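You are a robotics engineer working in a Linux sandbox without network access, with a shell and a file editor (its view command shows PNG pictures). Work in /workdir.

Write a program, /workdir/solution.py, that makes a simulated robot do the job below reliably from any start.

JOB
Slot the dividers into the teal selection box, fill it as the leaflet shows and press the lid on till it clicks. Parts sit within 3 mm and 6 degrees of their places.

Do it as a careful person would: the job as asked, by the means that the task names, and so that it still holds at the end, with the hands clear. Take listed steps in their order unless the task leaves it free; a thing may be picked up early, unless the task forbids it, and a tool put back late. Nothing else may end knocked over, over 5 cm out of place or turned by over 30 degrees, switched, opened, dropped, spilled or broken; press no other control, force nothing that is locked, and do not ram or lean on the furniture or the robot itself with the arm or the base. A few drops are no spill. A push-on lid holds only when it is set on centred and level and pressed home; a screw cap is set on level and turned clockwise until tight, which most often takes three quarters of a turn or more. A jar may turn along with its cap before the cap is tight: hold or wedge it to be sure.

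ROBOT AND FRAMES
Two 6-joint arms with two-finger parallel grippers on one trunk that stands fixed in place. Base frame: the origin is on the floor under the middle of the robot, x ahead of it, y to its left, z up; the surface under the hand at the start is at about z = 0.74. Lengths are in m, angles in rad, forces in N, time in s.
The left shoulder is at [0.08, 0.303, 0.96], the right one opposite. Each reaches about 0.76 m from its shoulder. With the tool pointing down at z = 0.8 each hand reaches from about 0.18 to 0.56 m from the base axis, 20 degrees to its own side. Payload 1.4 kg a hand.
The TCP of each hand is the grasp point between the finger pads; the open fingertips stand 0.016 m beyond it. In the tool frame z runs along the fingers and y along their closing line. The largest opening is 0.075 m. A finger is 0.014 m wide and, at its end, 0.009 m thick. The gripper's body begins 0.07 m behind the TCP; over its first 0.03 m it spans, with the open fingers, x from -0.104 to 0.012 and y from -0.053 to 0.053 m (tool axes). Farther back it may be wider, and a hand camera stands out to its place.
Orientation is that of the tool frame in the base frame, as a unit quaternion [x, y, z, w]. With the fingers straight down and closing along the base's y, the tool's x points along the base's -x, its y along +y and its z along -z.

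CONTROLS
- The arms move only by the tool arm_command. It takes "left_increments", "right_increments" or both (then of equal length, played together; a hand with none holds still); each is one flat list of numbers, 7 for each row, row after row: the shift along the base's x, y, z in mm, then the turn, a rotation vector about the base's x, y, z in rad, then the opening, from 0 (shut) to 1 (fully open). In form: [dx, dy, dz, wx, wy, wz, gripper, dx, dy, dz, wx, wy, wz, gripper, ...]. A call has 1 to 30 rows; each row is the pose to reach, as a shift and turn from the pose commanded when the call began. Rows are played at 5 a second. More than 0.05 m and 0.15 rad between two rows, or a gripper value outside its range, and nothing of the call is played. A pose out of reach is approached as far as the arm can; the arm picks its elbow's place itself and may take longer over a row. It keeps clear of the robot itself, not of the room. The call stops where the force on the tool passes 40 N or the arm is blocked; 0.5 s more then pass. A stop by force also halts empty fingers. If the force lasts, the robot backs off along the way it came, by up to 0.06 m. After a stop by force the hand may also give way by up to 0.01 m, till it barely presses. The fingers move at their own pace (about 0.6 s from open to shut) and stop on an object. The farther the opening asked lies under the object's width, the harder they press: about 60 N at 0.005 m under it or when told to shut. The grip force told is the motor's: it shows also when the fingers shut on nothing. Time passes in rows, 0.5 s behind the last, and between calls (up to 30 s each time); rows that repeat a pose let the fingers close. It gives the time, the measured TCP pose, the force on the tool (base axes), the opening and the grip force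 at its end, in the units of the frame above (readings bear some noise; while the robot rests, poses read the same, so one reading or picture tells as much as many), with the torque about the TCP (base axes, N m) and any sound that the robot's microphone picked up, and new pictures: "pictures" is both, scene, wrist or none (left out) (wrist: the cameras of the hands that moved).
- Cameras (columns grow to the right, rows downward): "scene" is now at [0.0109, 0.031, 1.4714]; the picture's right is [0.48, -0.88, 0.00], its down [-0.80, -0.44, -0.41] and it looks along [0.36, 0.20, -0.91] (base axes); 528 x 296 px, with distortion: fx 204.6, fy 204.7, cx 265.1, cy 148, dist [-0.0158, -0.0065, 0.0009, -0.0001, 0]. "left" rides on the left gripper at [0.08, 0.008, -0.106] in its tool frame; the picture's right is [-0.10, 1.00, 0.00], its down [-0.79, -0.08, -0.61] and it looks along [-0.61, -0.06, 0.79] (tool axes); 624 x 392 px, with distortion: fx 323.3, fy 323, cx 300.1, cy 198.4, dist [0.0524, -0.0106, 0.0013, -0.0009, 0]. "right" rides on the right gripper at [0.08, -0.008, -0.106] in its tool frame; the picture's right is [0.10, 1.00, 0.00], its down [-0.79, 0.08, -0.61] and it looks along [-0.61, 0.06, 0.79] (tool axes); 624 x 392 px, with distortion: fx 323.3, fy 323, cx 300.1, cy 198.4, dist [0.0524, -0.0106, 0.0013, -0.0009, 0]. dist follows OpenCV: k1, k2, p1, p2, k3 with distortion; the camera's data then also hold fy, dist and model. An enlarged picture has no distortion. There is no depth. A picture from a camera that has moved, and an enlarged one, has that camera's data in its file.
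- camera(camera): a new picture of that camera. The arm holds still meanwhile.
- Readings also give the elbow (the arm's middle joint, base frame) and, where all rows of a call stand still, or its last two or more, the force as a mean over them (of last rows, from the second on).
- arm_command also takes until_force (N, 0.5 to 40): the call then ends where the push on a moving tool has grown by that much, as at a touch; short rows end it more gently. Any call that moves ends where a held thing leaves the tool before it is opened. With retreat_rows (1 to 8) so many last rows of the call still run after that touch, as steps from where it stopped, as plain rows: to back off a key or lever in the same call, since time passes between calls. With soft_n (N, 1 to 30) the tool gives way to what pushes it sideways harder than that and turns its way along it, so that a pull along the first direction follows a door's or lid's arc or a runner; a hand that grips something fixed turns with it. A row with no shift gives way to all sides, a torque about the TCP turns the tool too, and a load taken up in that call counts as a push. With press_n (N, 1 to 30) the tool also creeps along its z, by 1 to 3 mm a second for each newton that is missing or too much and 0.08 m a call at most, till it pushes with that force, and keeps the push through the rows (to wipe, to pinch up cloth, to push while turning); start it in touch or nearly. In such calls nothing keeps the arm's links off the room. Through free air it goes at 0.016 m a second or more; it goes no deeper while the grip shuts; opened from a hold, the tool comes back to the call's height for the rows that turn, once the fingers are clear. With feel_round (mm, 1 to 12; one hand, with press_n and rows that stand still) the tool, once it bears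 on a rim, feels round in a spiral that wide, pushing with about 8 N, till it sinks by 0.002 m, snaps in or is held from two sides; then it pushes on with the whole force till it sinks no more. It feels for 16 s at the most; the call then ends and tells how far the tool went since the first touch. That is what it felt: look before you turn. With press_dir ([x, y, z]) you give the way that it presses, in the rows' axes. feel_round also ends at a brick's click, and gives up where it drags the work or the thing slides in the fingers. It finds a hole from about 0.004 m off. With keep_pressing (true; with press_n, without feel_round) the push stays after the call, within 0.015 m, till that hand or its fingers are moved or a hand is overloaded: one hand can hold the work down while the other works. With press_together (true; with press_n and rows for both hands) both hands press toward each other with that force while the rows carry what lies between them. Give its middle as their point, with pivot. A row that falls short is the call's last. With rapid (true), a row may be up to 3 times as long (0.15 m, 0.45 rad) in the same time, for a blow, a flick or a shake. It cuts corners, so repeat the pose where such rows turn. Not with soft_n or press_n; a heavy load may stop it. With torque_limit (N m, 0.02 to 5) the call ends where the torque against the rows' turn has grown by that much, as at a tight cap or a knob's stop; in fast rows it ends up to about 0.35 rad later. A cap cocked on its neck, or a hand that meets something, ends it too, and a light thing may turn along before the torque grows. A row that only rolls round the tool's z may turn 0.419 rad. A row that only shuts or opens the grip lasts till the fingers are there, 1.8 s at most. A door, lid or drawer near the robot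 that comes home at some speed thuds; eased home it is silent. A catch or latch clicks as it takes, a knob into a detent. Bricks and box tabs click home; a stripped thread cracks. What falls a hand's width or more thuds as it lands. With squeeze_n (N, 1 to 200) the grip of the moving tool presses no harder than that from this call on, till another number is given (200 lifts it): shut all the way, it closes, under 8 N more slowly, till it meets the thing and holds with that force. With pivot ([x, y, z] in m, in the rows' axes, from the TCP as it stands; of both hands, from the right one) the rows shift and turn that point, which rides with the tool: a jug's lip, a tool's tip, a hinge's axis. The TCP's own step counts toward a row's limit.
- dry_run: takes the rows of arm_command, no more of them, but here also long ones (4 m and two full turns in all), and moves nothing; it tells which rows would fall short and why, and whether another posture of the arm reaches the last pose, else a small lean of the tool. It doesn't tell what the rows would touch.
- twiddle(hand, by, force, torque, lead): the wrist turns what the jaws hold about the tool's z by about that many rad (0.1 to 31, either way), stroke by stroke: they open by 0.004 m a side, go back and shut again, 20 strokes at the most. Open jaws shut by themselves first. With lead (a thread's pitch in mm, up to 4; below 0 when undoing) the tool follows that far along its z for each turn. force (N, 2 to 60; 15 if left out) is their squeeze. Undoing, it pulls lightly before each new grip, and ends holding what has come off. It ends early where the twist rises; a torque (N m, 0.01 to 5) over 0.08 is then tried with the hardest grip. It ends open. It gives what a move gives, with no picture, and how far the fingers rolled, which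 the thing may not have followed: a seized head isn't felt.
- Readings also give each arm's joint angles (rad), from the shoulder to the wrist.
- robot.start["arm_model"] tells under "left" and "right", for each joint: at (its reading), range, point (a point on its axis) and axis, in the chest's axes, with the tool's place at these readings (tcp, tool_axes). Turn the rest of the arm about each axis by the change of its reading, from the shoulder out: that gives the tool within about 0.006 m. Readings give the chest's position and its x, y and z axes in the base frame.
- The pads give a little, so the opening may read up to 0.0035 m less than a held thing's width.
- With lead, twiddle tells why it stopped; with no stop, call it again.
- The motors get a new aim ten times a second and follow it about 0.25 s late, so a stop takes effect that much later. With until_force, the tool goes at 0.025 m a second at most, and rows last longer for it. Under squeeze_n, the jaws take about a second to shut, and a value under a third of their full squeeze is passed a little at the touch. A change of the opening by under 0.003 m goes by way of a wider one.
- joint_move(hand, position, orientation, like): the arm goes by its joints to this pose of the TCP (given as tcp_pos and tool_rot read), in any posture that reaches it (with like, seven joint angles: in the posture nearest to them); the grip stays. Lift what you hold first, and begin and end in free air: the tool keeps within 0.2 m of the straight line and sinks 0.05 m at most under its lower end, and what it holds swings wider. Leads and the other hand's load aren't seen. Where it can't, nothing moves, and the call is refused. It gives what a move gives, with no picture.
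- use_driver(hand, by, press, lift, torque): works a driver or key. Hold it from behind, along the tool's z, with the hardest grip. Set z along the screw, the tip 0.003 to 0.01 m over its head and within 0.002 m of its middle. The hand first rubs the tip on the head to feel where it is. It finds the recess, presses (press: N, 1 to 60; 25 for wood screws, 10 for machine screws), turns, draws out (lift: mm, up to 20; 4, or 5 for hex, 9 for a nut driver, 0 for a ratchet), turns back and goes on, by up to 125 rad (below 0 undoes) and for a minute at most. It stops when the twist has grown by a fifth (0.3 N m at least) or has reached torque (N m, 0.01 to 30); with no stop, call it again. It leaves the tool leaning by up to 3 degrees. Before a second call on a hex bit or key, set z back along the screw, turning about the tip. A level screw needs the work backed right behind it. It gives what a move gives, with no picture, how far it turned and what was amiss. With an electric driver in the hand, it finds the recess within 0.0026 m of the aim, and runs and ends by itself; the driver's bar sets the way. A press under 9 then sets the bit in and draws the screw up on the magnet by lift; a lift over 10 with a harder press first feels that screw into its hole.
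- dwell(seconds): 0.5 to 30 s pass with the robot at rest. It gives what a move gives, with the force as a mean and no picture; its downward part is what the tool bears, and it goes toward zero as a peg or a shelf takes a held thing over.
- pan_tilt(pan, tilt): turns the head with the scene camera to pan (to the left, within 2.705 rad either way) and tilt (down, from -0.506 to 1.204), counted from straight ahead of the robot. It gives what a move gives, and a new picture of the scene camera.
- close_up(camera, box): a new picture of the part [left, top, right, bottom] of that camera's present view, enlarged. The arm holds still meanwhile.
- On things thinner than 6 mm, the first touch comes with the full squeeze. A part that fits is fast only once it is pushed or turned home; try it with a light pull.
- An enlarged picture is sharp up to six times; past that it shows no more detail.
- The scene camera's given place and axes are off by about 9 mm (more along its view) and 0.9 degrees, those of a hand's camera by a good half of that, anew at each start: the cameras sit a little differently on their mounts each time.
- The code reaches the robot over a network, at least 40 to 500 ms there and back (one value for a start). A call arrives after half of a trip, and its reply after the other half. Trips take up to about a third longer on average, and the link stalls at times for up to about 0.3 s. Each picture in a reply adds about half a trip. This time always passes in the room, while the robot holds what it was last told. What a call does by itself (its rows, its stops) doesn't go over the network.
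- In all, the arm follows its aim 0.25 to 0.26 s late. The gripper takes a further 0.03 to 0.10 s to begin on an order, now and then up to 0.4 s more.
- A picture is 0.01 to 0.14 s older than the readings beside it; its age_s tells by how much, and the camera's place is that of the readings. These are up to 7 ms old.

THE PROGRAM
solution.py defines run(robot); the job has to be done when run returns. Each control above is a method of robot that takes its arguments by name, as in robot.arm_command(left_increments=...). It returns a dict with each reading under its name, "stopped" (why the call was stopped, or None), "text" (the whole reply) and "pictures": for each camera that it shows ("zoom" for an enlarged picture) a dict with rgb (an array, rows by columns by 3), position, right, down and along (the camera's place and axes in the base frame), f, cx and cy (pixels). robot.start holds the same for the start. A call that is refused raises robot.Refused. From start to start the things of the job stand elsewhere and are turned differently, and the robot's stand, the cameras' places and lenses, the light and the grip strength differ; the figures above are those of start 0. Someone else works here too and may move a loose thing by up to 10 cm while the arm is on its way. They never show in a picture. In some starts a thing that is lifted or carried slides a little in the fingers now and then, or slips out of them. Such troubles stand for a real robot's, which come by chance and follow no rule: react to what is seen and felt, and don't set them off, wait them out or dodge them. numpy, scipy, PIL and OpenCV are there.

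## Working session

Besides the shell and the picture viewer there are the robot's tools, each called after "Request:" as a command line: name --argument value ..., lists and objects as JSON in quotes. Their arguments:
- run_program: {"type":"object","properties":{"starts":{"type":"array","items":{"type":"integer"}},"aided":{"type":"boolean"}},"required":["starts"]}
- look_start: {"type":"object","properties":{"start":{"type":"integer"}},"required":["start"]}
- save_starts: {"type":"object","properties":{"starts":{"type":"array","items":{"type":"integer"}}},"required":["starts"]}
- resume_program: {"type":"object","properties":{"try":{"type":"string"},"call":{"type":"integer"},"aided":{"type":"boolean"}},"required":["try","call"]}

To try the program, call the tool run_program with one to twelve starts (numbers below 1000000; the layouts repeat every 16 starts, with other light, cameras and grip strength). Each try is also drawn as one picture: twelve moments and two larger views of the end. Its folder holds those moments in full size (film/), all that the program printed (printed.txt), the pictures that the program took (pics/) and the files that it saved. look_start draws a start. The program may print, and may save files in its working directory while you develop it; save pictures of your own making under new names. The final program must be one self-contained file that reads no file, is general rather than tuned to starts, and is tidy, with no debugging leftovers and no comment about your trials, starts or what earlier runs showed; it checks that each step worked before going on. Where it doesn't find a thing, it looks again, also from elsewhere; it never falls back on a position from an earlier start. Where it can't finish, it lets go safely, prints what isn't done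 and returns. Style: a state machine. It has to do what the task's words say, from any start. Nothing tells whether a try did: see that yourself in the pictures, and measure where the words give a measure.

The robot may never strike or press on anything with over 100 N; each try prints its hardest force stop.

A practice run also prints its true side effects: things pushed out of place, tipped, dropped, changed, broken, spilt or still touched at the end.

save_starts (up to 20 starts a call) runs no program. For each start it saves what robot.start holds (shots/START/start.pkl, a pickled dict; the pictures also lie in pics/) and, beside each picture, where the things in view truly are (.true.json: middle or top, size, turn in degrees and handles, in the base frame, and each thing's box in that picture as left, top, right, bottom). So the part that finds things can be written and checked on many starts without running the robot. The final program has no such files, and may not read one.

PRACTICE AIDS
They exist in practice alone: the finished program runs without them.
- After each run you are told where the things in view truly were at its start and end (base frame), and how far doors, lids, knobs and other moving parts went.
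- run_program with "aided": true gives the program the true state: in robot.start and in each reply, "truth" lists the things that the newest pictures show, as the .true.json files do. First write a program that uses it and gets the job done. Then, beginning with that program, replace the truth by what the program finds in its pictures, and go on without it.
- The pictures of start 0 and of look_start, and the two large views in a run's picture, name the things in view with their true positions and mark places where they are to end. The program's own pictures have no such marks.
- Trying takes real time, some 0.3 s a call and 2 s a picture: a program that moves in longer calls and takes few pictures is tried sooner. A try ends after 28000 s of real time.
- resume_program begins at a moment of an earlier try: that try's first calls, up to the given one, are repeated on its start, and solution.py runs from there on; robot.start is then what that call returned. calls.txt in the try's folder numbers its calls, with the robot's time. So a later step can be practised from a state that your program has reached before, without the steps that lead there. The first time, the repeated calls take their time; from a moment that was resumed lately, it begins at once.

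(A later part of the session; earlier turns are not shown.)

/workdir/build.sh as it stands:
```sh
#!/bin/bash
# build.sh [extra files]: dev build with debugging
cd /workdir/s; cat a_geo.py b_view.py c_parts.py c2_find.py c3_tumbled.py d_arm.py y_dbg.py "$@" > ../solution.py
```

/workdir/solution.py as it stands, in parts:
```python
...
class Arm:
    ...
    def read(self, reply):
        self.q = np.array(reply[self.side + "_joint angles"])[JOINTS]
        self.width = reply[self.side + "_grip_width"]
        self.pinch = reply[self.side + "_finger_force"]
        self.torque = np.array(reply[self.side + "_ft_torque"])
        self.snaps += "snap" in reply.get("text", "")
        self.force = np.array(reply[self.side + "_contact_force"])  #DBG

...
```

```bash
cd /workdir; sed -n 481,980p s/e_job.py
```

```text
        return self.choose

    def take_aim(self):
        move, arm, kind = self.move, self.move.arm, self.move.kind
        for _ in range(3):
            arm.line(move.hand_at(move.over_pick()), 0.007)
            view = arm.look()
            flat = [(axis, steps_to(8 * MM, MM)) for axis in np.argsort(np.abs(move.pick[2, :3]))[:2]]
            guesses = [search(view, inverse(view.pose) @ move.pick, move.looks, *flat)] + [None] * move.righting
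            pose = arm.measure(view, move.pick, move.looks, kind.play, 0.4 if move.righting else 0.55, guesses, (5, 3, 2))
            dbg("aim", arm.last_fit.shift * 1000, "share %.2f s %.1f" % (arm.last_fit.share, arm.last_fit.surprise), lvl=2 if pose is not None else 1)  #DBG
            if pose is None:
                self.loose.remove(move.part)
                return self.back_off
            move.pick = move.part.pose = pose
            miss = np.kron(np.eye(2), pose[:3, :3]) @ to_twist(inverse(move.over_pick()) @ move.held)
            dbg("  miss", miss * 1000, lvl=2)  #DBG
            if np.abs(miss[:2]).max() < 5 * MM and abs(miss[5]) < 0.04:
                break
        return self.grasp

    def grasp(self):
        move, arm, kind = self.move, self.move.arm, self.move.kind
        for _ in range(3):
            arm.line(move.hand_at(move.pick), 0.004)
            if abs((move.held - move.pick)[2, 3]) < 2 * MM:
                break
        arm.trim(move.hand_at(move.pick), 0.9 * MM)
        view = arm.look()
        doubt = spread([0.8 * MM] * 2, 0.6 * MM, [0.004] * 2, 0.01)
        fit = best_fit(view, move.looks, inverse(view.pose) @ move.pick, doubt, reaches=(6, 3, 2))
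        dbg("last look", fit.shift * 1000, "share %.2f" % fit.share)  #DBG
        if fit.share < 0.35 and not move.righting:
            return self.back_off
        # The fingers centre the part between them, and square it unless its knob is round.
        off = to_twist(inverse(move.held) @ view.pose @ fit.T) * [1, 0, 1, kind is LID, 1, kind is LID]
        arm.clasp(kind.grip)
        move.hold = move.hold @ from_twist(off)
        dbg("grasp off", off * 1000, "width %.1f" % (arm.width * 1000), arm.pinch)  #DBG
        if not move.gripped or arm.width > kind.grip.most + 1.5 * MM:
            return self.back_off
        if move.draw:
            return self.draw_rack
        if kind in BROWNIES:
            self.learn_warp(arm.look())
            self.vacant.append(move.pick[:3, 3] - Z * BROWNIE_HEIGHT)
        self.loose.remove(move.part)
        self.holding = True
        if move.righting:
            return self.turn_over
        arm.line(raised(arm.pose, BOX_TOP + kind.headroom + kind.size[2] - move.held[2, 3]), 0.007, 0.3, hold=0)
        return self.show_divider if kind in DIVIDERS else self.carry

    def back_off(self):
        dbg("BACK OFF")  #DBG
        self.release(self.move.kind.wide)
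        return self.survey if self.move.righting else self.choose

    def turn_over(self):
        self.set_down(self.move.place)
        return self.survey

    def draw_rack(self):
        """Draw the rack out by the gripped divider."""
        move, arm = self.move, self.move.arm
        before, extra = arm.pose, 0.0
        for _ in range(4):
            arm.line(frame(X * (move.draw + extra)) @ before, 0.003, 0)
            drawn = (arm.pose - before)[0, 3]
            dbg("drawn", move.draw * 1000, (arm.pose - before)[:3, 3] * 1000, arm.force)  #DBG
            if drawn > move.draw - 2 * MM:
                break
            extra = min(extra + 0.8 * (move.draw - drawn), 15 * MM)
        self.drawn += max(drawn, 2 * MM)
        for part in self.loose:
            if part.kind in DIVIDERS:
                part.pose = frame(X * drawn) @ part.pose
        self.release()
        return self.choose

    # -- states: putting it in place

    def seek_held(self, view, reach, tilt):
        """Search for a brownie or the lid in the fingers, as far as it may have slid and turned."""
        move = self.move
        T = inverse(move.arm.mount) @ move.hold @ move.warp
        near = steps_to(reach, 1.5 * MM)
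        guess = search(view, T, move.held_looks(), (0, near), (2, near), (4, steps_to(tilt, 0.04)))
        doubt = KNOB_IN_FINGERS if move.kind is LID else BROWNIE_IN_FINGERS
        fits = [best_fit(view, move.held_looks(), start, doubt, reaches=(5, 3, 2, 2)) for start in (T, guess)]
        fit = max(fits, key=lambda fit: fit.count + 3 * (fit is fits[0]))
        dbg("seek held", to_twist(inverse(T) @ fit.T) * 1000, "share %.2f n %d w %.1f" % (fit.share, fit.count, move.arm.width * 1000))  #DBG
        return fit

    def learn_warp(self, view):
        """Note how far the fit of a freshly squeezed brownie is from where it truly is."""
        fit = self.seek_held(view, 3 * MM, 0.04)
        self.move.warp = inverse(self.move.hold) @ self.move.arm.mount @ fit.T
        self.move.match = fit.share

    def held_still(self, view, **options):
        """Whether a brownie lies in the fingers as it did."""
        move = self.move
        expected = inverse(move.arm.mount) @ move.hold @ move.warp
        fit = best_fit(view, move.held_looks(**options), expected, spread([0.15 * MM] * 3, [0.004] * 3), reaches=(2,))
        dbg("held still", "share %.2f of %.2f w %.1f f %.1f" % (fit.share, move.match, move.arm.width * 1000, self.robot.last.get(move.arm.side + "_finger_force", -1)), lvl=2)  #DBG
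        return fit.share > (0.4 if options else max(0.45, 0.75 * move.match))

    def sight_held(self, view):
        """Measure how the part lies in the fingers. Returns whether it is there."""
        move, arm, kind = self.move, self.move.arm, self.move.kind
        if not move.gripped:
            return False
        if kind in BROWNIES and self.held_still(view):
            return True
        if kind not in DIVIDERS:
            fit = self.seek_held(view, 12 * MM, 0.6 if kind in BROWNIES else 0.32)
            move.match = fit.share
        else:
            fit = best_fit(view, move.held_looks(), inverse(arm.mount) @ move.hold, DIVIDER_IN_FINGERS)
            dbg("held", fit.shift * 1000, "share %.2f n %d w %.1f" % (fit.share, fit.count, arm.width * 1000), lvl=2 if fit.share > 0.4 and fit.surprise < 2 else 1)  #DBG
        seen = fit.share > (0.68 if kind is LID else 0.4)
        if seen:
            move.hold = arm.mount @ fit.T @ inverse(move.warp)
        return seen or kind in DIVIDERS

    def sight_side_on(self):
        """Measure from the head how a divider lies along the fingers."""
        move = self.move
        view = self.head_on_box()
        doubt = spread(10 * MM, 0.4 * MM, 2 * MM, 0.01, 0.1, 0.004)
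        expected = inverse(view.pose) @ move.held
        guess = search(view, expected, move.kind.model(),
                       (0, steps_to(30 * MM, 1.5 * MM)), (2, steps_to(9 * MM, 1.5 * MM)), (4, steps_to(0.5, 0.02)))
        fit = best_fit(view, move.kind.model(), expected, doubt, [guess], (4, 2.5, 2))
        dbg("side on", fit.shift * 1000, "share %.2f n %d" % (fit.share, fit.count))  #DBG
        seen = fit.share > 0.6 and fit.doubt[0, 0] < MM ** 2
        if seen:
            move.hold = move.hold @ from_twist(fit.shift * [1, 0, 1, 0, 1, 0])
        return seen

    @property
    def place(self):
        return self.move.kind.nearest(self.box @ self.move.goal.pose, self.move.place)

    @property
    def over_place(self):
        """The part's pose with its foot just above the rim."""
        kind = self.move.kind
        return raised(self.place, BOX_TOP + (12 if kind is LID else 8) * MM + kind.size[2] - self.place[2, 3])

    def miss(self, pose):
        """The held part's twist away from a pose, and how far that puts its ends off sideways."""
        twist = to_twist(inverse(pose) @ self.move.held)
        return twist, np.linalg.norm(twist[:2]) + abs(twist[5]) * self.move.kind.size[0] / 2

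    def sight_both(self):
        move, arm = self.move, self.move.arm
        view = arm.look()
        held = self.sight_held(view)
        return self.sight_box(arm, view, move, move.kind is LID) and held

    def show_divider(self):
        """Hold the divider across the head's line of sight, and measure how it lies along the fingers."""
        move, arm = self.move, self.move.arm
        across = self.box @ level([SLOT, 0, 16 * MM + DIVIDER[2]], np.pi / 2)
        shown = min((across @ T for T in move.kind.turns),
                    key=lambda T: arm.strain(move.hand_at(T)) + abs(wrap(yaw_of(T) - yaw_of(move.place))))
        arm.go(move.hand_at(raised(shown, move.kind.headroom - 16 * MM)), 0.02)
        arm.line(move.hand_at(shown), 0.005)
        self.sight_both()
        if not self.sight_side_on():
            return self.recover
        return self.level_divider if move.askew and self.again("level", 3) else self.carry

    def level_divider(self):
        """Press a divider that hangs askew on the rim, across a corner, so that it turns back in the eased fingers."""
        move, arm = self.move, self.move.arm
        upright = move.kind.hand_on(move.pitch)
        middle = to_twist(upright @ move.hold)[0]
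        grips = [self.box @ level(0, yaw) @ frame([0, 58 * MM, DIVIDER[2]]) @ T @ frame(-X * middle) @ upright
                 for yaw in np.pi / 4 * np.array([1, 3, 5, 7]) for T in move.kind.turns]
        grip = min(grips, key=lambda T: arm.strain(T) + 0.1 * np.linalg.norm(to_twist(inverse(T) @ arm.pose)[3:]))
        dbg("LEVEL", middle * 1000, arm.strain(grip))  #DBG
        arm.line(raised(arm.pose, 0.03), 0.008, 0)
        arm.go(raised(grip, 0.045), 0.02)
        arm.line(raised(grip, 0.02), 0.005)
        arm.line(raised(grip, -4 * MM), 0.002, 0, hold=3, squeeze_n=10)
        dbg("levelled", to_twist(inverse(grip) @ arm.pose) * 1000, arm.force, arm.pinch)  #DBG
        arm.clasp(move.kind.grip)
        move.hold = inverse(upright) @ frame(X * middle)
        arm.line(raised(arm.pose, 0.025), 0.006, 0)
        return self.show_divider

    def carry(self):
        """Bring the part over its place, turned as suits the way that it lies in the fingers."""
        move, arm = self.move, self.move.arm
        if move.kind not in DIVIDERS:
            view = arm.look()
            if not self.sight_held(view):
                return self.recover
            if move.kind in BROWNIES and move.askew:
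                return self.put_back
            if move.kind is LID:
                squared = square_lid(view, move.held)
                move.hold = move.hold if squared is None else inverse(arm.pose) @ squared

        def cost(place):
            short = short_of(move.kind, move.hold, place, self.box)
            strain = max(arm.strain(move.hand_at(raised(place, height))) for height in (short, 0.05))
            return strain + 30 * short + 0.1 * abs(wrap(yaw_of(place) - yaw_of(move.place)))

        best = min((self.place @ T for T in move.kind.turns), key=cost)
        if cost(best) < np.inf:
            move.place = best
        else:
            dbg("NO REACH")  #DBG
            if move.kind not in DIVIDERS:
                return self.put_back
            if self.again("level", 3):
                return self.level_divider
        arm.go(move.hand_at(raised(self.over_place, move.kind.headroom if move.kind is LID else 12 * MM)), 0.02)
        return self.align if move.kind is not LID or self.sight_held(arm.look()) else self.recover

    def align(self):
        move, arm = self.move, self.move.arm
        arm.line(move.hand_at(self.over_place))
        for attempt in range(6):
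            if not self.sight_both():
                return self.recover
            twist, off = self.miss(self.over_place)
            dbg("  align", twist * 1000, lvl=2)  #DBG
            tilt = np.abs(twist[3:5]).max()
            if off > 8 * MM or tilt > 0.1:
                return self.recover
            if off < ((2.0 if move.kind in BROWNIES else 1.0) + 0.2 * attempt) * MM and tilt < 0.025:
                break
            if off > 3 * MM or tilt > 0.015:
                arm.line(move.hand_at(self.over_place))
            arm.trim(move.hand_at(self.over_place))
        if move.kind is LID:
            return self.press_lid
        return self.lower_brownie if move.kind in BROWNIES else self.dip_divider

    def lower_brownie(self):
        move, arm = self.move, self.move.arm
        short = short_of(move.kind, move.hold, self.place, self.box)
        arm.line(move.hand_at(raised(self.place, short + MM)))
        for attempt in range(5):
            view = arm.look()
            self.sight_box(arm, view, move)
            target = raised(self.place, short)
            twist, off = self.miss(target)
            still = self.held_still(view, boxed=True)
            dbg("lowered", twist * 1000, arm.force)  #DBG
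            if off > 5 * MM or not (still or self.tries["recover"] > 1):
                return self.recover
            level_enough = twist[2] < 3 * MM and np.abs(twist[3:5]).max() < 0.03
            if level_enough and off < (0.8 + 0.1 * attempt) * MM:
                break
            if not level_enough:
                arm.line(move.hand_at(raised(target, MM)))
            arm.trim(move.hand_at(target))
        return self.let_go

    def dip_divider(self):
        """Lower the divider's foot inside the rim. Where an end lands on the rim, rise and shift away from it."""
        move, arm = self.move, self.move.arm
        dipped = raised(self.over_place, -18 * MM)
        arm.line(move.hand_at(dipped), 0.002, 0, hold=2)
        twist, _ = self.miss(dipped)
        dbg("dipped", twist * 1000, arm.force, "torque %.2f" % (arm.torque @ dipped[:3, 1]))  #DBG
        torque = arm.torque @ dipped[:3, 1] - 0.07
        if twist[2] < 4 * MM:
            return self.thread_divider if abs(torque) < 0.35 else self.recover
        if not self.again("dip", 5 * (1 + self.tries["recover"])):
            return self.recover
        move.hold = move.hold @ frame(-X * 2.5 * MM * np.sign(torque))
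        arm.line(move.hand_at(raised(self.over_place, 6 * MM)))
        return self.align

    def thread_divider(self):
        """Bring the divider's ends over their slots, leaving it along its length where the walls have put it."""
        move, arm = self.move, self.move.arm
        for _ in range(3):
            self.sight_box(arm, arm.look(), move)
            target = self.place @ frame(X * self.miss(self.place)[0][0])
            dbg("thread", self.miss(self.place)[0] * 1000)  #DBG
            if self.miss(target)[1] < 0.9 * MM:
                break
            arm.trim(move.hand_at(target))
        return self.lower_divider

    def lower_divider(self):
        move, arm = self.move, self.move.arm
        arm.line(move.hand_at(raised(self.place, -3 * MM)), 0.003, 0, hold=2)
        self.sight_box(arm, arm.look(), move)
        twist, _ = self.miss(self.place)
        dbg("lowered", twist * 1000, arm.force)  #DBG
        return self.let_go if twist[2] < (12 if self.tries["recover"] else 4) * MM else self.recover

    def press_lid(self):
        """Press the lid home. Only its snap tells that it holds."""
        move, arm = self.move, self.move.arm
        snaps = arm.snaps
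        arm.line(move.hand_at(raised(self.place, 9 * MM)), 0.003, 0.3)
        seen = self.sight_both()
        dbg("lid near", self.miss(self.place)[0] * 1000)  #DBG
        arm.trim(move.hand_at(self.place))
        dbg("lid trimmed", self.miss(self.place)[0] * 1000)  #DBG
        if seen and self.miss(self.place)[1] < 2.5 * MM:
            with suppress(Halted):
                arm.line(move.hand_at(raised(self.place, 2 * MM)), 0.003, 0)
                arm.grip(0, 10, press_n=30, press_dir=[0, 0, -1])
            arm.aim = None
            dbg("pressed", self.miss(self.place)[0] * 1000, arm.snaps > snaps)  #DBG
        return self.let_go if arm.snaps > snaps else self.recover

    def let_go(self):
        self.release()
        return self.inspect

    # -- states: checking and mending

    def sight_placed(self, view, move, least):
        """The pose of a part that should sit at its place in the box, or None."""
        kind, place = move.kind, move.kind.nearest(self.box @ move.goal.pose, move.place)
        model = kind.model(boxed=True) if kind in BROWNIES else kind.model()
        expected = inverse(view.pose) @ place
        guesses = [expected]
        if kind in BROWNIES:
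            near = steps_to(6 * MM, MM)
            guesses.append(search(view, expected, model, (0, near), (1, near), (5, steps_to(0.28, 0.07))))
        doubt = spread([4 * MM] * 2, 0.3 * MM, [0.003] * 2, 0.1 if kind in BROWNIES else 0.01)
        fit = best_fit(view, model, expected, doubt, guesses, (5, 3, 2, 2))
        dbg("placed", kind.name[:7], move.goal.pose[:2, 3] * 1000, "world", (place[:3, :3] @ fit.shift[:3] * 1000)[:2], "%.1f deg" % np.degrees(fit.shift[5]), "share %.2f" % fit.share)  #DBG
        return view.pose @ fit.T if fit.share > (least if kind in BROWNIES else 0.35) else None

    def inspect(self):
        """See that the part sits in its place, from the hand or else from the head."""
        move, arm, kind = self.move, self.move.arm, self.move.kind
        arm.grip(FULL_OPENING, 3)
        view = arm.look()
        self.placed[move.goal] = move
        self.sight_box(arm, view, lidded=kind is LID)
        seen = self.sight_placed(view, move, 0.6 if self.tries["examine"] else 0.72)
        if seen is None and kind not in BROWNIES:
            self.park()
            view = self.head_on_box()
            seen = self.sight_placed(view, move, 0.5)
        if kind is LID:
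            missing = seen is None or not sits_well(seen, self.place, 4 * MM)
        else:
            missing = seen is None and self.shows_teal(view, move.goal)
        if missing:
            dbg("NOT THERE")  #DBG
            self.unplace(move.goal)
            return self.survey
        if seen is None and kind in BROWNIES and self.again("examine", 1):
            return self.examine
        within = ((1.3 if move.goal in self.audited else 1.8) + 0.15 * self.tries["nudge"]) * MM
        if kind in BROWNIES and seen is not None and not sits_well(seen, self.place, within) and self.again("nudge", 4):
            move.pick = seen
            return self.nudge
        self.tries.clear()
        return self.choose

    def unplace(self, place):
        del self.placed[place]
        self.audited.discard(place)

    def examine(self):
        """See from two sides whether a brownie that looks odd sits upright on the floor of its cell."""
        move = self.move
        part = self.sight_tumbled(TUMBLED[move.kind], raised(self.place, 8 * MM), move.goal)
        if part is None or part.pose[2, 2] > 0.96 and np.linalg.norm((part.pose - self.place)[:3, 3]) < 9 * MM:
            return self.revisit
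        self.unplace(move.goal)
        self.loose.append(part)
        return self.choose_righting

    def shows_teal(self, view, place):
        """Whether a view is mostly teal where the top of a part belongs."""
        reach = 0.4 * place.kind.size[0]
        tints = view.tints_at(apply(self.box @ place.pose, np.linspace(-reach, reach, 21)[:, None] * X))
        return len(tints) > 0 and np.median(tints[:, 0]) < -0.12

    def nudge(self):
        """Slide a brownie to the middle of its cell with the fingertips on its top. The hand goes
        farther by the give of the fingers and the cake, which is learnt from what the last nudge left."""
        move, arm, kind = self.move, self.move.arm, self.move.kind
        move.hold = inverse(kind.hand_on(move.pitch, 4 * MM))
        if self.busy is not arm:
            return self.revisit
        way = (self.place - move.pick)[:3, 3] * [1, 1, 0]
        move.give, move.nudged = np.clip(move.give + 0.6 * way @ move.nudged, MM, 6 * MM), unit(way)
        arm.grip(14 * MM, 3)
        for height in (26 * MM, 12 * MM):
            arm.line(move.hand_at(raised(move.pick, height)), 0.004)
        arm.trim(move.hand_at(move.pick), 1.5 * MM)
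        arm.line(move.hand_at(move.pick), 0.002, 0)
        dbg("nudge", self.miss(move.pick)[0] * 1000, arm.force)  #DBG
        target = frame(move.nudged * move.give) @ self.place @ inverse(move.pick) @ arm.pose
        arm.trim(target)
        dbg("nudged", to_twist(inverse(target) @ arm.pose) * 1000, arm.force)  #DBG
        arm.line(raised(arm.pose, 0.05), 0.008, 0, hold=0)
        return self.inspect

    def audit(self):
        """With the hands away, see from the head that the brownies, or the lid, still sit in their places."""
        self.park()
        view = self.head_on_box()
        for place, move in self.placed.items():
            if place.kind not in DIVIDERS and place not in self.audited:
                self.audited.add(place)
                self.move, seen = move, self.sight_placed(view, move, 0.5)
                if seen is None or not sits_well(seen, self.place, 2.1 * MM):
                    return self.revisit
        return self.choose

    def revisit(self):
        """Bring the hand back over a placed part for a close look."""
        move = self.move
        dbg("REVISIT")  #DBG
        self.engage(move.arm)
        move.arm.go(raised(self.place @ move.kind.hand_on(move.pitch), 0.06), opening=FULL_OPENING)
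        return self.inspect

    # -- states: setbacks and the end

    def recover(self):
        """After a stop or a doubt: rise clear, and go on with the part if it is still held."""
        move, arm = self.move, self.busy
        if arm is None or not self.again("recover", MOST_TRIES):
            return self.give_up
        dbg("RECOVER", arm.width * 1000, arm.pose[:3, 3] * 1000)  #DBG
        arm.look()  #DBG
        if self.box is not None: self.zoom(arm.pose[:3, 3], 3)  #DBG
        at_place = self.holding and not move.righting and self.miss(self.place)[1] < 10 * MM
        self.holding = self.holding and move.gripped
        if not self.holding:
            arm.grip(max(arm.opening, arm.width + 8 * MM))
        if arm.pose[2, 3] < 0.85:
            arm.line(raised(arm.pose, 0.855 - arm.pose[2, 3]), 0.006, 0)
        self.holding = self.holding and move.gripped
        if not self.holding:
            return self.revisit if at_place and move.kind is not LID else self.fresh_start
        if move.kind in DIVIDERS:
            return self.show_divider
        if move.righting:
            return self.turn_over
        return self.carry if self.tries["recover"] % 3 else self.put_back

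    def set_down(self, pose):
        move, arm = self.move, self.move.arm
        T = move.hand_at(pose)
        if not arm.reaches(T):
            T = pose @ move.kind.hand_on(move.pitch)
        arm.line(raised(arm.pose, max(0.0, 0.85 - arm.pose[2, 3])), 0.006, 0)
        arm.go(raised(T, 0.06), 0.02)
        arm.line(T, 0.004, 0)
        self.release(move.kind.wide)

    def put_back(self):
        """Set the held part down where it was taken from, to take it afresh."""
        dbg("PUT BACK")  #DBG
        self.set_down(self.move.pick)
        return self.survey

    def give_up(self):
        with suppress(Halted, self.robot.Refused):
            if self.holding:
                self.set_down(self.move.pick)
        with suppress(Halted, self.robot.Refused):
            if self.busy is not None:
                self.busy.grip(max(self.busy.opening, self.busy.width + 8 * MM))
            self.park()
        missing = Counter(place.kind.name for place in LEAFLET if place not in self.placed)
        print("Not done:", ", ".join(f"{count} x {name}" for name, count in missing.items()) or "the last check")
        return None

    def finish(self):
        self.park()
        print("The box is filled and its lid is on.")
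        return None


def run(robot):
    robot = Counted(robot)  #DBG
    job = Job(robot)
    return dbg_run(job, job.find_box)  #DBG
    job.run(job.find_box)
```

```bash
cd /workdir; ./build.sh e_job.py; python3 -c "import ast;ast.parse(open('solution.py').read())"; cat w/ev.sh; cat w/rs.sh; cat w/lg.sh; cat w/seg.sh; cat s/x20.py; cat res.sh
```

```text
#!/bin/bash
for d in runs/$1_*; do echo ${d#runs/} $(grep -E "BACK OFF|RECOVER|PUT BACK|NOT THERE|REVISIT|nudge \[|no plan|HALTED|NO REACH|scout: gone|box first|Traceback" $d/dbg.txt | awk '{printf "%s@%s ", $2,$1}') "| lidbox" $(awk '/== 13/{p=1} p' $d/dbg.txt | grep " box [lr]" | sed 's/.*share \([0-9.]*\) n \([0-9]*\).*/\1/' ); done
#!/bin/bash
# rs.sh BATCH: the story of each rescue
for d in runs/$1_*; do echo "## ${d#runs/}"; grep -E "DROPPED|== R|tumbled .* 2 \[|BACK OFF|HALTED|no plan|Traceback|NOT THERE|PUT BACK|-- examine" $d/dbg.txt | tr -s ' ' | sed 's/ brownie//; s/ blondie//' | cut -c1-130; done
#!/bin/bash
# lg.sh run n : last n lines of condensed log
grep -v "confirm\|notch \[\|found\| follow \| trim \|^[0-9]* -- " runs/$1/dbg.txt | tail -${2:-20} | tr -s ' ' | cut -c1-${3:-130}
#!/bin/bash
# seg.sh run from to
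awk -v a=$2 -v b=$3 '$1>=a && $1<=b' runs/$1/dbg.txt | grep -v "confirm\|notch \[\| follow \| trim \|^[0-9]* -- " | tr -s ' ' | cut -c1-${4:-120}

rng = np.random.default_rng(int(time.time() * 1000) % 100000)
_carry = Job.carry
DROPS = set(rng.choice(np.arange(4, 13), 4, replace=False).tolist())
def carry(self):
    move, arm = self.move, self.move.arm
    n = LEAFLET.index(move.goal)
    if n not in DROPS: return _carry(self)
    DROPS.discard(n)
    part = rng.uniform(0.0, 1.05)
    p = move.pick[:3, 3] * (1 - part) + self.place[:3, 3] * part + np.r_[rng.normal(0, 0.012, 2), 0]
    p[2] = BOX_TOP + 0.05 + rng.uniform(0, 0.015)
    for _ in range(60):
        pitch = move.pitch + rng.choice([-1, 1]) * rng.uniform(0.4, 0.9)
        T = hand_down(p, rng.uniform(-1.6, 1.6), pitch)
        if -0.7 < pitch < 0.85 and arm.reaches(T): break
    else: T = arm.pose
    arm.go(T, 0.02)
    arm.grip(0.06, 5)
    dbg('DROPPED', move.kind.name, p)
    return self.recover
Job.carry = carry
#!/bin/bash
# res.sh RUN CALL [extra.py]: build a solution that goes on from a saved state
cd /workdir; ./build.sh e_job.py $3
cat >> solution.py <<P

def run(robot):
    robot = Counted(robot); DBG['call'] = $2
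    job = dbg_resume(robot, '/workdir/runs/$1/state$(printf %03d $2).pkl')
    dbg_run(job, job.choose)
P
```

Request:
run_program --starts '[272,273,274,275,276,277,278,279,280,281,282,283]'

```text
start 272: the program ran to its end; ended at 766 s after 525 calls; force stops 0; side effects: none; picture: runs/060_start272/film.png
truly, at the start (base frame, m): 
truly, at the end (base frame, m): cream divider middle [0.263, 0.084, 0.761], turned -90.0 degrees; cream divider middle [0.316, 0.084, 0.761], turned -90.0 degrees; cream divider middle [0.289, 0.058, 0.761], turned -180.0 degrees; cream divider middle [0.289, 0.111, 0.761], turned -180.0 degrees; raspberry brownie middle [0.29, 0.085, 0.765], turned 0.0 degrees; toffee brownie middle [0.289, 0.138, 0.765], turned -180.0 degrees; toffee brownie middle [0.341, 0.085, 0.765], turned -90.0 degrees; toffee brownie middle [0.237, 0.084, 0.765], turned -90.0 degrees; toffee brownie middle [0.289, 0.032, 0.765], turned -90.0 degrees; pistachio blondie middle [0.237, 0.033, 0.765], turned -90.0 degrees; pistachio blondie middle [0.238, 0.136, 0.765], turned -90.0 degrees; pistachio blondie middle [0.341, 0.136, 0.765], turned -90.0 degrees; pistachio blondie middle [0.342, 0.032, 0.765], turned -90.0 degrees; clear lid middle [0.29, 0.084, 0.793], turned -90.0 degrees; orange tip cover middle [0.309, 0.61, 0.761], turned -90.0 degrees; pink tip cover middle [0.246, 0.61, 0.761], turned -90.0 degrees
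The box is filled and its lid is on.

start 273: the program ran to its end; ended at 874 s after 568 calls; force stops 0; side effects: none; picture: runs/060_start273/film.png
truly, at the start (base frame, m): cream divider middle [0.285, -0.28, 0.759], turned -89.0 degrees; cream divider middle [0.318, -0.279, 0.759], turned -89.0 degrees; cream divider middle [0.351, -0.279, 0.759], turned -89.0 degrees; cream divider middle [0.384, -0.278, 0.759], turned -89.0 degrees; raspberry brownie middle [0.369, 0.183, 0.759], turned -102.0 degrees; toffee brownie middle [0.407, 0.32, 0.759], turned -109.0 degrees; toffee brownie middle [0.474, 0.29, 0.759], turned -138.0 degrees; toffee brownie middle [0.553, 0.28, 0.759], turned -107.0 degrees; toffee brownie middle [0.535, 0.212, 0.759], turned -102.0 degrees; pistachio blondie middle [0.388, 0.252, 0.759], turned -109.0 degrees; pistachio blondie middle [0.461, 0.232, 0.759], turned -104.0 degrees; pistachio blondie middle [0.443, 0.163, 0.759], turned -107.0 degrees; pistachio blondie middle [0.516, 0.143, 0.759], turned -102.0 degrees; clear lid middle [0.52, -0.245, 0.756], turned -165.0 degrees; pink tip cover middle [0.346, 0.51, 0.761], turned -90.0 degrees; white screw ring middle [0.346, 0.57, 0.753], turned -90.0 degrees
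truly, at the end (base frame, m): cream divider middle [0.363, -0.014, 0.761], turned -90.0 degrees; cream divider middle [0.416, -0.014, 0.761], turned -90.0 degrees; cream divider middle [0.389, -0.041, 0.761], turned 0.0 degrees; cream divider middle [0.389, 0.012, 0.761], turned 0.0 degrees; raspberry brownie middle [0.388, -0.015, 0.765], turned -90.0 degrees; toffee brownie middle [0.337, -0.015, 0.765], turned -90.0 degrees; toffee brownie middle [0.389, -0.066, 0.765], turned -180.0 degrees; toffee brownie middle [0.389, 0.039, 0.765], turned -90.0 degrees; toffee brownie middle [0.441, -0.014, 0.765], turned -90.0 degrees; pistachio blondie middle [0.336, 0.037, 0.765], turned -90.0 degrees; pistachio blondie middle [0.441, 0.039, 0.765], turned -90.0 degrees; pistachio blondie middle [0.338, -0.066, 0.765], turned -90.0 degrees; pistachio blondie middle [0.441, -0.067, 0.765], turned -90.0 degrees; clear lid middle [0.389, -0.014, 0.793], turned 180.0 degrees; pink tip cover middle [0.346, 0.51, 0.761], turned -90.0 degrees; orange tip cover middle [0.409, 0.51, 0.761], turned -90.0 degrees
The box is filled and its lid is on.

start 274: the program ran to its end; ended at 843 s after 525 calls; force stops 0; side effects: none; picture: runs/060_start274/film.png
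truly, at the start (base frame, m): cream divider middle [0.233, -0.203, 0.759], turned -77.0 degrees; cream divider middle [0.266, -0.195, 0.759], turned -77.0 degrees; cream divider middle [0.298, -0.188, 0.759], turned -77.0 degrees; cream divider middle [0.33, -0.18, 0.759], turned -77.0 degrees; raspberry brownie middle [0.301, 0.283, 0.759], turned 165.0 degrees; toffee brownie middle [0.344, 0.434, 0.759], turned -114.0 degrees; toffee brownie middle [0.415, 0.408, 0.759], turned -109.0 degrees; toffee brownie middle [0.487, 0.381, 0.759], turned -112.0 degrees; toffee brownie middle [0.462, 0.315, 0.759], turned -107.0 degrees; pistachio blondie middle [0.307, 0.356, 0.759], turned -74.0 degrees; pistachio blondie middle [0.396, 0.353, 0.759], turned 171.0 degrees; pistachio blondie middle [0.366, 0.274, 0.759], turned -112.0 degrees; pistachio blondie middle [0.438, 0.248, 0.759], turned -107.0 degrees; clear lid middle [0.463, -0.215, 0.756], turned 5.0 degrees; brownie tray middle [0.391, 0.341, 0.745], turned -110.0 degrees; teal selection box middle [0.34, 0.035, 0.765], turned -90.0 degrees
truly, at the end (base frame, m): cream divider middle [0.315, 0.036, 0.761], turned 90.0 degrees; cream divider middle [0.368, 0.036, 0.761], turned -90.0 degrees; cream divider middle [0.341, 0.01, 0.761], turned 0.0 degrees; cream divider middle [0.341, 0.063, 0.761], turned 0.0 degrees; raspberry brownie middle [0.34, 0.036, 0.765], turned 180.0 degrees; toffee brownie middle [0.288, 0.037, 0.765], turned -90.0 degrees; toffee brownie middle [0.34, 0.088, 0.765], turned 180.0 degrees; toffee brownie middle [0.392, 0.036, 0.765], turned -90.0 degrees; toffee brownie middle [0.34, -0.017, 0.765], turned -90.0 degrees; pistachio blondie middle [0.288, 0.09, 0.765], turned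 -90.0 degrees; pistachio blondie middle [0.393, 0.088, 0.765], turned 180.0 degrees; pistachio blondie middle [0.289, -0.016, 0.765], turned -89.0 degrees; pistachio blondie middle [0.394, -0.017, 0.765], turned -90.0 degrees; clear lid middle [0.341, 0.036, 0.793], turned 0.0 degrees; pink tip cover middle [0.296, 0.56, 0.761], turned -90.0 degrees; orange tip cover middle [0.359, 0.56, 0.761], turned -90.0 degrees
The box is filled and its lid is on.

start 275: the program ran to its end; ended at 825 s after 563 calls; force stops 0; side effects: none; picture: runs/060_start275/film.png
truly, at the start (base frame, m): 
truly, at the end (base frame, m): cream divider middle [0.312, -0.015, 0.761], turned -90.0 degrees; cream divider middle [0.365, -0.015, 0.761], turned -90.0 degrees; cream divider middle [0.339, -0.041, 0.761], turned 0.0 degrees; cream divider middle [0.339, 0.012, 0.761], turned 0.0 degrees; raspberry brownie middle [0.338, -0.015, 0.765], turned 90.0 degrees; toffee brownie middle [0.338, -0.067, 0.765], turned -90.0 degrees; toffee brownie middle [0.339, 0.038, 0.765], turned -180.0 degrees; toffee brownie middle [0.39, -0.015, 0.765], turned -90.0 degrees; toffee brownie middle [0.286, -0.016, 0.765], turned 0.0 degrees; pistachio blondie middle [0.391, -0.069, 0.765], turned -90.0 degrees; pistachio blondie middle [0.286, -0.067, 0.765], turned -90.0 degrees; pistachio blondie middle [0.391, 0.036, 0.765], turned -180.0 degrees; pistachio blondie middle [0.287, 0.037, 0.765], turned 0.0 degrees; clear lid middle [0.339, -0.015, 0.793], turned -90.0 degrees; pink tip cover middle [0.296, 0.51, 0.761], turned -90.0 degrees; orange tip cover middle [0.359, 0.51, 0.761], turned -90.0 degrees
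The box is filled and its lid is on.

start 276: the program ran to its end; ended at 783 s after 511 calls; force stops 0; side effects: none; picture: runs/060_start276/film.png
truly, at the start (base frame, m): cream divider middle [0.302, -0.12, 0.759], turned -96.0 degrees; cream divider middle [0.334, -0.124, 0.759], turned -96.0 degrees; cream divider middle [0.367, -0.127, 0.759], turned -96.0 degrees; cream divider middle [0.4, -0.13, 0.759], turned -96.0 degrees; raspberry brownie middle [0.385, 0.324, 0.759], turned 85.0 degrees; toffee brownie middle [0.34, 0.46, 0.759], turned 152.0 degrees; toffee brownie middle [0.421, 0.482, 0.759], turned -84.0 degrees; toffee brownie middle [0.507, 0.471, 0.759], turned -86.0 degrees; toffee brownie middle [0.515, 0.4, 0.759], turned -81.0 degrees; pistachio blondie middle [0.363, 0.385, 0.759], turned -88.0 degrees; pistachio blondie middle [0.442, 0.419, 0.759], turned -22.0 degrees; pistachio blondie middle [0.446, 0.322, 0.759], turned -86.0 degrees; pistachio blondie middle [0.522, 0.33, 0.759], turned -81.0 degrees; clear lid middle [0.551, -0.167, 0.756], turned -96.0 degrees; divider rack middle [0.351, -0.125, 0.748], turned -96.0 degrees; teal selection box middle [0.39, 0.085, 0.765], turned -90.0 degrees
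truly, at the end (base frame, m): cream divider middle [0.415, 0.085, 0.761], turned -90.0 degrees; cream divider middle [0.362, 0.085, 0.761], turned -90.0 degrees; cream divider middle [0.389, 0.059, 0.761], turned -180.0 degrees; cream divider middle [0.389, 0.112, 0.761], turned -180.0 degrees; raspberry brownie middle [0.39, 0.085, 0.765], turned 90.0 degrees; toffee brownie middle [0.337, 0.086, 0.765], turned -180.0 degrees; toffee brownie middle [0.441, 0.085, 0.765], turned -90.0 degrees; toffee brownie middle [0.389, 0.138, 0.765], turned -90.0 degrees; toffee brownie middle [0.39, 0.033, 0.765], turned -90.0 degrees; pistachio blondie middle [0.338, 0.034, 0.765], turned -90.0 degrees; pistachio blondie middle [0.338, 0.137, 0.765], turned 0.0 degrees; pistachio blondie middle [0.44, 0.033, 0.765], turned -90.0 degrees; pistachio blondie middle [0.441, 0.136, 0.765], turned -90.0 degrees; clear lid middle [0.389, 0.085, 0.793], turned 0.0 degrees; pink tip cover middle [0.346, 0.61, 0.761], turned -90.0 degrees; orange tip cover middle [0.409, 0.61, 0.761], turned -90.0 degrees
The box is filled and its lid is on.

start 277: the program ran to its end; ended at 1117 s after 654 calls; force stops 0; side effects: none; picture: runs/060_start277/film.png
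truly, at the start (base frame, m): cream divider middle [0.289, -0.148, 0.759], turned -91.0 degrees; cream divider middle [0.322, -0.149, 0.759], turned -91.0 degrees; cream divider middle [0.355, -0.149, 0.759], turned -91.0 degrees; cream divider middle [0.388, -0.15, 0.759], turned -91.0 degrees; raspberry brownie middle [0.339, 0.28, 0.759], turned -81.0 degrees; toffee brownie middle [0.324, 0.422, 0.759], turned -88.0 degrees; toffee brownie middle [0.399, 0.43, 0.759], turned -83.0 degrees; toffee brownie middle [0.475, 0.438, 0.759], turned -86.0 degrees; toffee brownie middle [0.482, 0.367, 0.759], turned -81.0 degrees; pistachio blondie middle [0.345, 0.351, 0.759], turned 169.0 degrees; pistachio blondie middle [0.407, 0.359, 0.759], turned -83.0 degrees; pistachio blondie middle [0.414, 0.288, 0.759], turned -86.0 degrees; pistachio blondie middle [0.49, 0.296, 0.759], turned -81.0 degrees; clear lid middle [0.537, -0.149, 0.756], turned -159.0 degrees; teal selection box middle [0.39, 0.085, 0.765], turned -90.0 degrees; brownie tray middle [0.407, 0.359, 0.745], turned -84.0 degrees
truly, at the end (base frame, m): cream divider middle [0.417, 0.085, 0.761], turned -90.0 degrees; cream divider middle [0.364, 0.085, 0.761], turned -90.0 degrees; cream divider middle [0.391, 0.059, 0.761], turned -180.0 degrees; cream divider middle [0.39, 0.112, 0.761], turned -180.0 degrees; raspberry brownie middle [0.39, 0.087, 0.765], turned -90.0 degrees; toffee brownie middle [0.441, 0.085, 0.765], turned -90.0 degrees; toffee brownie middle [0.339, 0.085, 0.765], turned -90.0 degrees; toffee brownie middle [0.39, 0.137, 0.765], turned -90.0 degrees; toffee brownie middle [0.39, 0.034, 0.765], turned -90.0 degrees; pistachio blondie middle [0.442, 0.137, 0.765], turned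 -180.0 degrees; pistachio blondie middle [0.338, 0.032, 0.765], turned -90.0 degrees; pistachio blondie middle [0.339, 0.138, 0.765], turned 90.0 degrees; pistachio blondie middle [0.443, 0.035, 0.765], turned -89.0 degrees; clear lid middle [0.39, 0.085, 0.793], turned -90.0 degrees; pink tip cover middle [0.346, 0.61, 0.761], turned -90.0 degrees; brownie tray middle [0.407, 0.359, 0.745], turned -84.0 degrees
The box is filled and its lid is on.

start 278: the program ran to its end; ended at 838 s after 530 calls; force stops 0; side effects: none; picture: runs/060_start278/film.png
truly, at the start (base frame, m): cream divider middle [0.309, -0.319, 0.759], turned -85.0 degrees; cream divider middle [0.341, -0.316, 0.759], turned -85.0 degrees; cream divider middle [0.374, -0.313, 0.759], turned -85.0 degrees; cream divider middle [0.407, -0.31, 0.759], turned -85.0 degrees; raspberry brownie middle [0.374, 0.093, 0.759], turned -65.0 degrees; toffee brownie middle [0.32, 0.225, 0.759], turned -72.0 degrees; toffee brownie middle [0.391, 0.254, 0.759], turned -67.0 degrees; toffee brownie middle [0.461, 0.282, 0.759], turned -70.0 degrees; toffee brownie middle [0.507, 0.221, 0.759], turned 102.0 degrees; pistachio blondie middle [0.347, 0.159, 0.759], turned -72.0 degrees; pistachio blondie middle [0.418, 0.188, 0.759], turned -67.0 degrees; pistachio blondie middle [0.444, 0.122, 0.759], turned -70.0 degrees; pistachio blondie middle [0.515, 0.151, 0.759], turned -65.0 degrees; clear lid middle [0.525, -0.36, 0.756], turned -90.0 degrees; brownie tray middle [0.418, 0.188, 0.745], turned -68.0 degrees; teal selection box middle [0.39, -0.115, 0.765], turned -90.0 degrees
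truly, at the end (base frame, m): cream divider middle [0.362, -0.116, 0.761], turned -90.0 degrees; cream divider middle [0.415, -0.116, 0.761], turned -90.0 degrees; cream divider middle [0.389, -0.142, 0.761], turned 0.0 degrees; cream divider middle [0.389, -0.089, 0.761], turned 0.0 degrees; raspberry brownie middle [0.389, -0.117, 0.765], turned -91.0 degrees; toffee brownie middle [0.336, -0.116, 0.765], turned -91.0 degrees; toffee brownie middle [0.442, -0.116, 0.765], turned -91.0 degrees; toffee brownie middle [0.389, -0.063, 0.765], turned -91.0 degrees; toffee brownie middle [0.388, -0.168, 0.765], turned 90.0 degrees; pistachio blondie middle [0.441, -0.168, 0.765], turned -90.0 degrees; pistachio blondie middle [0.336, -0.064, 0.765], turned -90.0 degrees; pistachio blondie middle [0.338, -0.167, 0.765], turned -90.0 degrees; pistachio blondie middle [0.441, -0.062, 0.765], turned -90.0 degrees; clear lid middle [0.389, -0.116, 0.793], turned -90.0 degrees; pink tip cover middle [0.346, 0.41, 0.761], turned -90.0 degrees; white screw ring middle [0.346, 0.47, 0.753], turned -90.0 degrees
The box is filled and its lid is on.

start 279: the program ran to its end; ended at 805 s after 557 calls; force stops 0; side effects: none; picture: runs/060_start279/film.png
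truly, at the start (base frame, m): 
truly, at the end (base frame, m): cream divider middle [0.313, -0.116, 0.761], turned -90.0 degrees; cream divider middle [0.366, -0.116, 0.761], turned -90.0 degrees; cream divider middle [0.34, -0.142, 0.761], turned 180.0 degrees; cream divider middle [0.34, -0.09, 0.761], turned -180.0 degrees; raspberry brownie middle [0.34, -0.117, 0.765], turned -90.0 degrees; toffee brownie middle [0.392, -0.116, 0.765], turned -90.0 degrees; toffee brownie middle [0.34, -0.064, 0.765], turned -90.0 degrees; toffee brownie middle [0.339, -0.169, 0.765], turned -180.0 degrees; toffee brownie middle [0.287, -0.115, 0.765], turned 0.0 degrees; pistachio blondie middle [0.288, -0.169, 0.765], turned -90.0 degrees; pistachio blondie middle [0.288, -0.063, 0.765], turned 180.0 degrees; pistachio blondie middle [0.391, -0.169, 0.765], turned -90.0 degrees; pistachio blondie middle [0.392, -0.064, 0.765], turned -89.0 degrees; clear lid middle [0.34, -0.116, 0.793], turned -90.0 degrees; pink tip cover middle [0.296, 0.41, 0.761], turned -90.0 degrees; white screw ring middle [0.296, 0.47, 0.753], turned -90.0 degrees
The box is filled and its lid is on.

start 280: the program ran to its end; ended at 815 s after 487 calls; force stops 0; side effects: none; picture: runs/060_start280/film.png
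truly, at the start (base frame, m): cream divider middle [0.209, -0.256, 0.759], turned -89.0 degrees; cream divider middle [0.242, -0.255, 0.759], turned -89.0 degrees; cream divider middle [0.275, -0.255, 0.759], turned -89.0 degrees; cream divider middle [0.308, -0.254, 0.759], turned -89.0 degrees; raspberry brownie middle [0.325, 0.152, 0.759], turned -92.0 degrees; toffee brownie middle [0.349, 0.277, 0.759], turned 94.0 degrees; toffee brownie middle [0.413, 0.287, 0.759], turned -94.0 degrees; toffee brownie middle [0.504, 0.29, 0.759], turned 147.0 degrees; toffee brownie middle [0.483, 0.21, 0.759], turned -92.0 degrees; pistachio blondie middle [0.308, 0.219, 0.759], turned 3.0 degrees; pistachio blondie middle [0.407, 0.216, 0.759], turned -94.0 degrees; pistachio blondie middle [0.409, 0.131, 0.759], turned 13.0 degrees; pistachio blondie middle [0.477, 0.139, 0.759], turned -92.0 degrees; clear lid middle [0.461, -0.258, 0.756], turned -86.0 degrees; pink tip cover middle [0.246, 0.51, 0.761], turned -90.0 degrees; orange tip cover middle [0.309, 0.51, 0.761], turned -90.0 degrees
truly, at the end (base frame, m): cream divider middle [0.263, -0.016, 0.761], turned -90.0 degrees; cream divider middle [0.316, -0.016, 0.761], turned -90.0 degrees; cream divider middle [0.289, 0.01, 0.761], turned 0.0 degrees; cream divider middle [0.289, -0.043, 0.761], turned 0.0 degrees; raspberry brownie middle [0.289, -0.017, 0.765], turned -90.0 degrees; toffee brownie middle [0.289, 0.037, 0.765], turned 90.0 degrees; toffee brownie middle [0.341, -0.017, 0.765], turned -90.0 degrees; toffee brownie middle [0.237, -0.016, 0.765], turned 90.0 degrees; toffee brownie middle [0.289, -0.068, 0.765], turned -90.0 degrees; pistachio blondie middle [0.237, -0.067, 0.765], turned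 0.0 degrees; pistachio blondie middle [0.237, 0.037, 0.765], turned -90.0 degrees; pistachio blondie middle [0.342, 0.037, 0.765], turned 0.0 degrees; pistachio blondie middle [0.34, -0.068, 0.765], turned -90.0 degrees; clear lid middle [0.29, -0.016, 0.793], turned -90.0 degrees; orange tip cover middle [0.309, 0.51, 0.761], turned -90.0 degrees; pink tip cover middle [0.246, 0.51, 0.761], turned -90.0 degrees
The box is filled and its lid is on.

start 281: the program ran to its end; ended at 900 s after 609 calls; force stops 0; side effects: none; picture: runs/060_start281/film.png
truly, at the start (base frame, m): 
truly, at the end (base frame, m): cream divider middle [0.416, -0.014, 0.761], turned -90.0 degrees; cream divider middle [0.363, -0.014, 0.761], turned -90.0 degrees; cream divider middle [0.39, 0.013, 0.761], turned -180.0 degrees; cream divider middle [0.389, -0.04, 0.761], turned -180.0 degrees; raspberry brownie middle [0.389, -0.015, 0.765], turned -90.0 degrees; toffee brownie middle [0.336, -0.014, 0.765], turned -90.0 degrees; toffee brownie middle [0.443, -0.013, 0.765], turned -90.0 degrees; toffee brownie middle [0.388, 0.038, 0.765], turned 180.0 degrees; toffee brownie middle [0.389, -0.066, 0.765], turned -90.0 degrees; pistachio blondie middle [0.337, 0.039, 0.765], turned -90.0 degrees; pistachio blondie middle [0.44, 0.038, 0.765], turned -90.0 degrees; pistachio blondie middle [0.337, -0.065, 0.765], turned -180.0 degrees; pistachio blondie middle [0.441, -0.067, 0.765], turned -90.0 degrees; clear lid middle [0.389, -0.014, 0.793], turned 90.0 degrees; pink tip cover middle [0.346, 0.51, 0.761], turned -90.0 degrees; orange tip cover middle [0.409, 0.51, 0.761], turned -90.0 degrees
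The box is filled and its lid is on.

start 282: the program ran to its end; ended at 732 s after 504 calls; force stops 0; side effects: none; picture: runs/060_start282/film.png
truly, at the start (base frame, m): cream divider middle [0.29, -0.237, 0.759], turned -94.0 degrees; cream divider middle [0.323, -0.239, 0.759], turned -94.0 degrees; cream divider middle [0.356, -0.241, 0.759], turned -94.0 degrees; cream divider middle [0.389, -0.244, 0.759], turned -94.0 degrees; raspberry brownie middle [0.391, 0.245, 0.759], turned -73.0 degrees; toffee brownie middle [0.322, 0.392, 0.759], turned -74.0 degrees; toffee brownie middle [0.394, 0.418, 0.759], turned -69.0 degrees; toffee brownie middle [0.483, 0.446, 0.759], turned 51.0 degrees; toffee brownie middle [0.497, 0.372, 0.759], turned -58.0 degrees; pistachio blondie middle [0.346, 0.325, 0.759], turned -74.0 degrees; pistachio blondie middle [0.418, 0.351, 0.759], turned -69.0 degrees; pistachio blondie middle [0.442, 0.284, 0.759], turned -72.0 degrees; pistachio blondie middle [0.513, 0.309, 0.759], turned -67.0 degrees; clear lid middle [0.515, -0.195, 0.756], turned -89.0 degrees; teal selection box middle [0.39, 0.035, 0.765], turned -90.0 degrees; pink tip cover middle [0.346, 0.56, 0.761], turned -90.0 degrees
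truly, at the end (base frame, m): cream divider middle [0.364, 0.035, 0.761], turned -90.0 degrees; cream divider middle [0.417, 0.035, 0.761], turned -90.0 degrees; cream divider middle [0.391, 0.009, 0.761], turned -180.0 degrees; cream divider middle [0.39, 0.062, 0.761], turned -180.0 degrees; raspberry brownie middle [0.39, 0.035, 0.765], turned -90.0 degrees; toffee brownie middle [0.39, -0.017, 0.765], turned -90.0 degrees; toffee brownie middle [0.441, 0.034, 0.765], turned -90.0 degrees; toffee brownie middle [0.39, 0.087, 0.765], turned 0.0 degrees; toffee brownie middle [0.338, 0.035, 0.765], turned 0.0 degrees; pistachio blondie middle [0.337, -0.019, 0.765], turned -90.0 degrees; pistachio blondie middle [0.442, 0.088, 0.765], turned -90.0 degrees; pistachio blondie middle [0.442, -0.017, 0.765], turned -90.0 degrees; pistachio blondie middle [0.338, 0.088, 0.765], turned -90.0 degrees; clear lid middle [0.39, 0.035, 0.793], turned -90.0 degrees; pink tip cover middle [0.346, 0.56, 0.761], turned -90.0 degrees; orange tip cover middle [0.409, 0.56, 0.761], turned -90.0 degrees
The box is filled and its lid is on.

start 283: the program ran to its end; ended at 1018 s after 728 calls; force stops 0; side effects: none; picture: runs/060_start283/film.png
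truly, at the start (base frame, m): cream divider middle [0.293, -0.303, 0.759], turned -77.0 degrees; cream divider middle [0.325, -0.296, 0.759], turned -77.0 degrees; cream divider middle [0.358, -0.288, 0.759], turned -77.0 degrees; cream divider middle [0.39, -0.281, 0.759], turned -77.0 degrees; raspberry brownie middle [0.39, 0.164, 0.759], turned -85.0 degrees; toffee brownie middle [0.386, 0.306, 0.759], turned -92.0 degrees; toffee brownie middle [0.449, 0.298, 0.759], turned -20.0 degrees; toffee brownie middle [0.537, 0.324, 0.759], turned -151.0 degrees; toffee brownie middle [0.522, 0.237, 0.759], turned 169.0 degrees; pistachio blondie middle [0.388, 0.235, 0.759], turned -92.0 degrees; pistachio blondie middle [0.464, 0.237, 0.759], turned -87.0 degrees; pistachio blondie middle [0.475, 0.159, 0.759], turned -92.0 degrees; pistachio blondie middle [0.542, 0.169, 0.759], turned -85.0 degrees; clear lid middle [0.518, -0.321, 0.756], turned -89.0 degrees; pink tip cover middle [0.346, 0.46, 0.761], turned -90.0 degrees; white screw ring middle [0.346, 0.52, 0.753], turned -90.0 degrees
truly, at the end (base frame, m): cream divider middle [0.363, -0.064, 0.761], turned -90.0 degrees; cream divider middle [0.416, -0.064, 0.761], turned -90.0 degrees; cream divider middle [0.389, -0.091, 0.761], turned 0.0 degrees; cream divider middle [0.389, -0.038, 0.761], turned 0.0 degrees; raspberry brownie middle [0.387, -0.065, 0.765], turned -89.0 degrees; toffee brownie middle [0.389, -0.116, 0.765], turned -90.0 degrees; toffee brownie middle [0.337, -0.063, 0.765], turned 0.0 degrees; toffee brownie middle [0.389, -0.012, 0.765], turned -180.0 degrees; toffee brownie middle [0.442, -0.065, 0.765], turned -180.0 degrees; pistachio blondie middle [0.336, -0.117,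 0.765], turned -89.0 degrees; pistachio blondie middle [0.44, -0.012, 0.765], turned -90.0 degrees; pistachio blondie middle [0.44, -0.118, 0.765], turned -90.0 degrees; pistachio blondie middle [0.336, -0.014, 0.765], turned -90.0 degrees; clear lid middle [0.389, -0.064, 0.793], turned -90.0 degrees; pink tip cover middle [0.346, 0.46, 0.761], turned -90.0 degrees; orange tip cover middle [0.409, 0.46, 0.761], turned -90.0 degrees
The box is filled and its lid is on.
```

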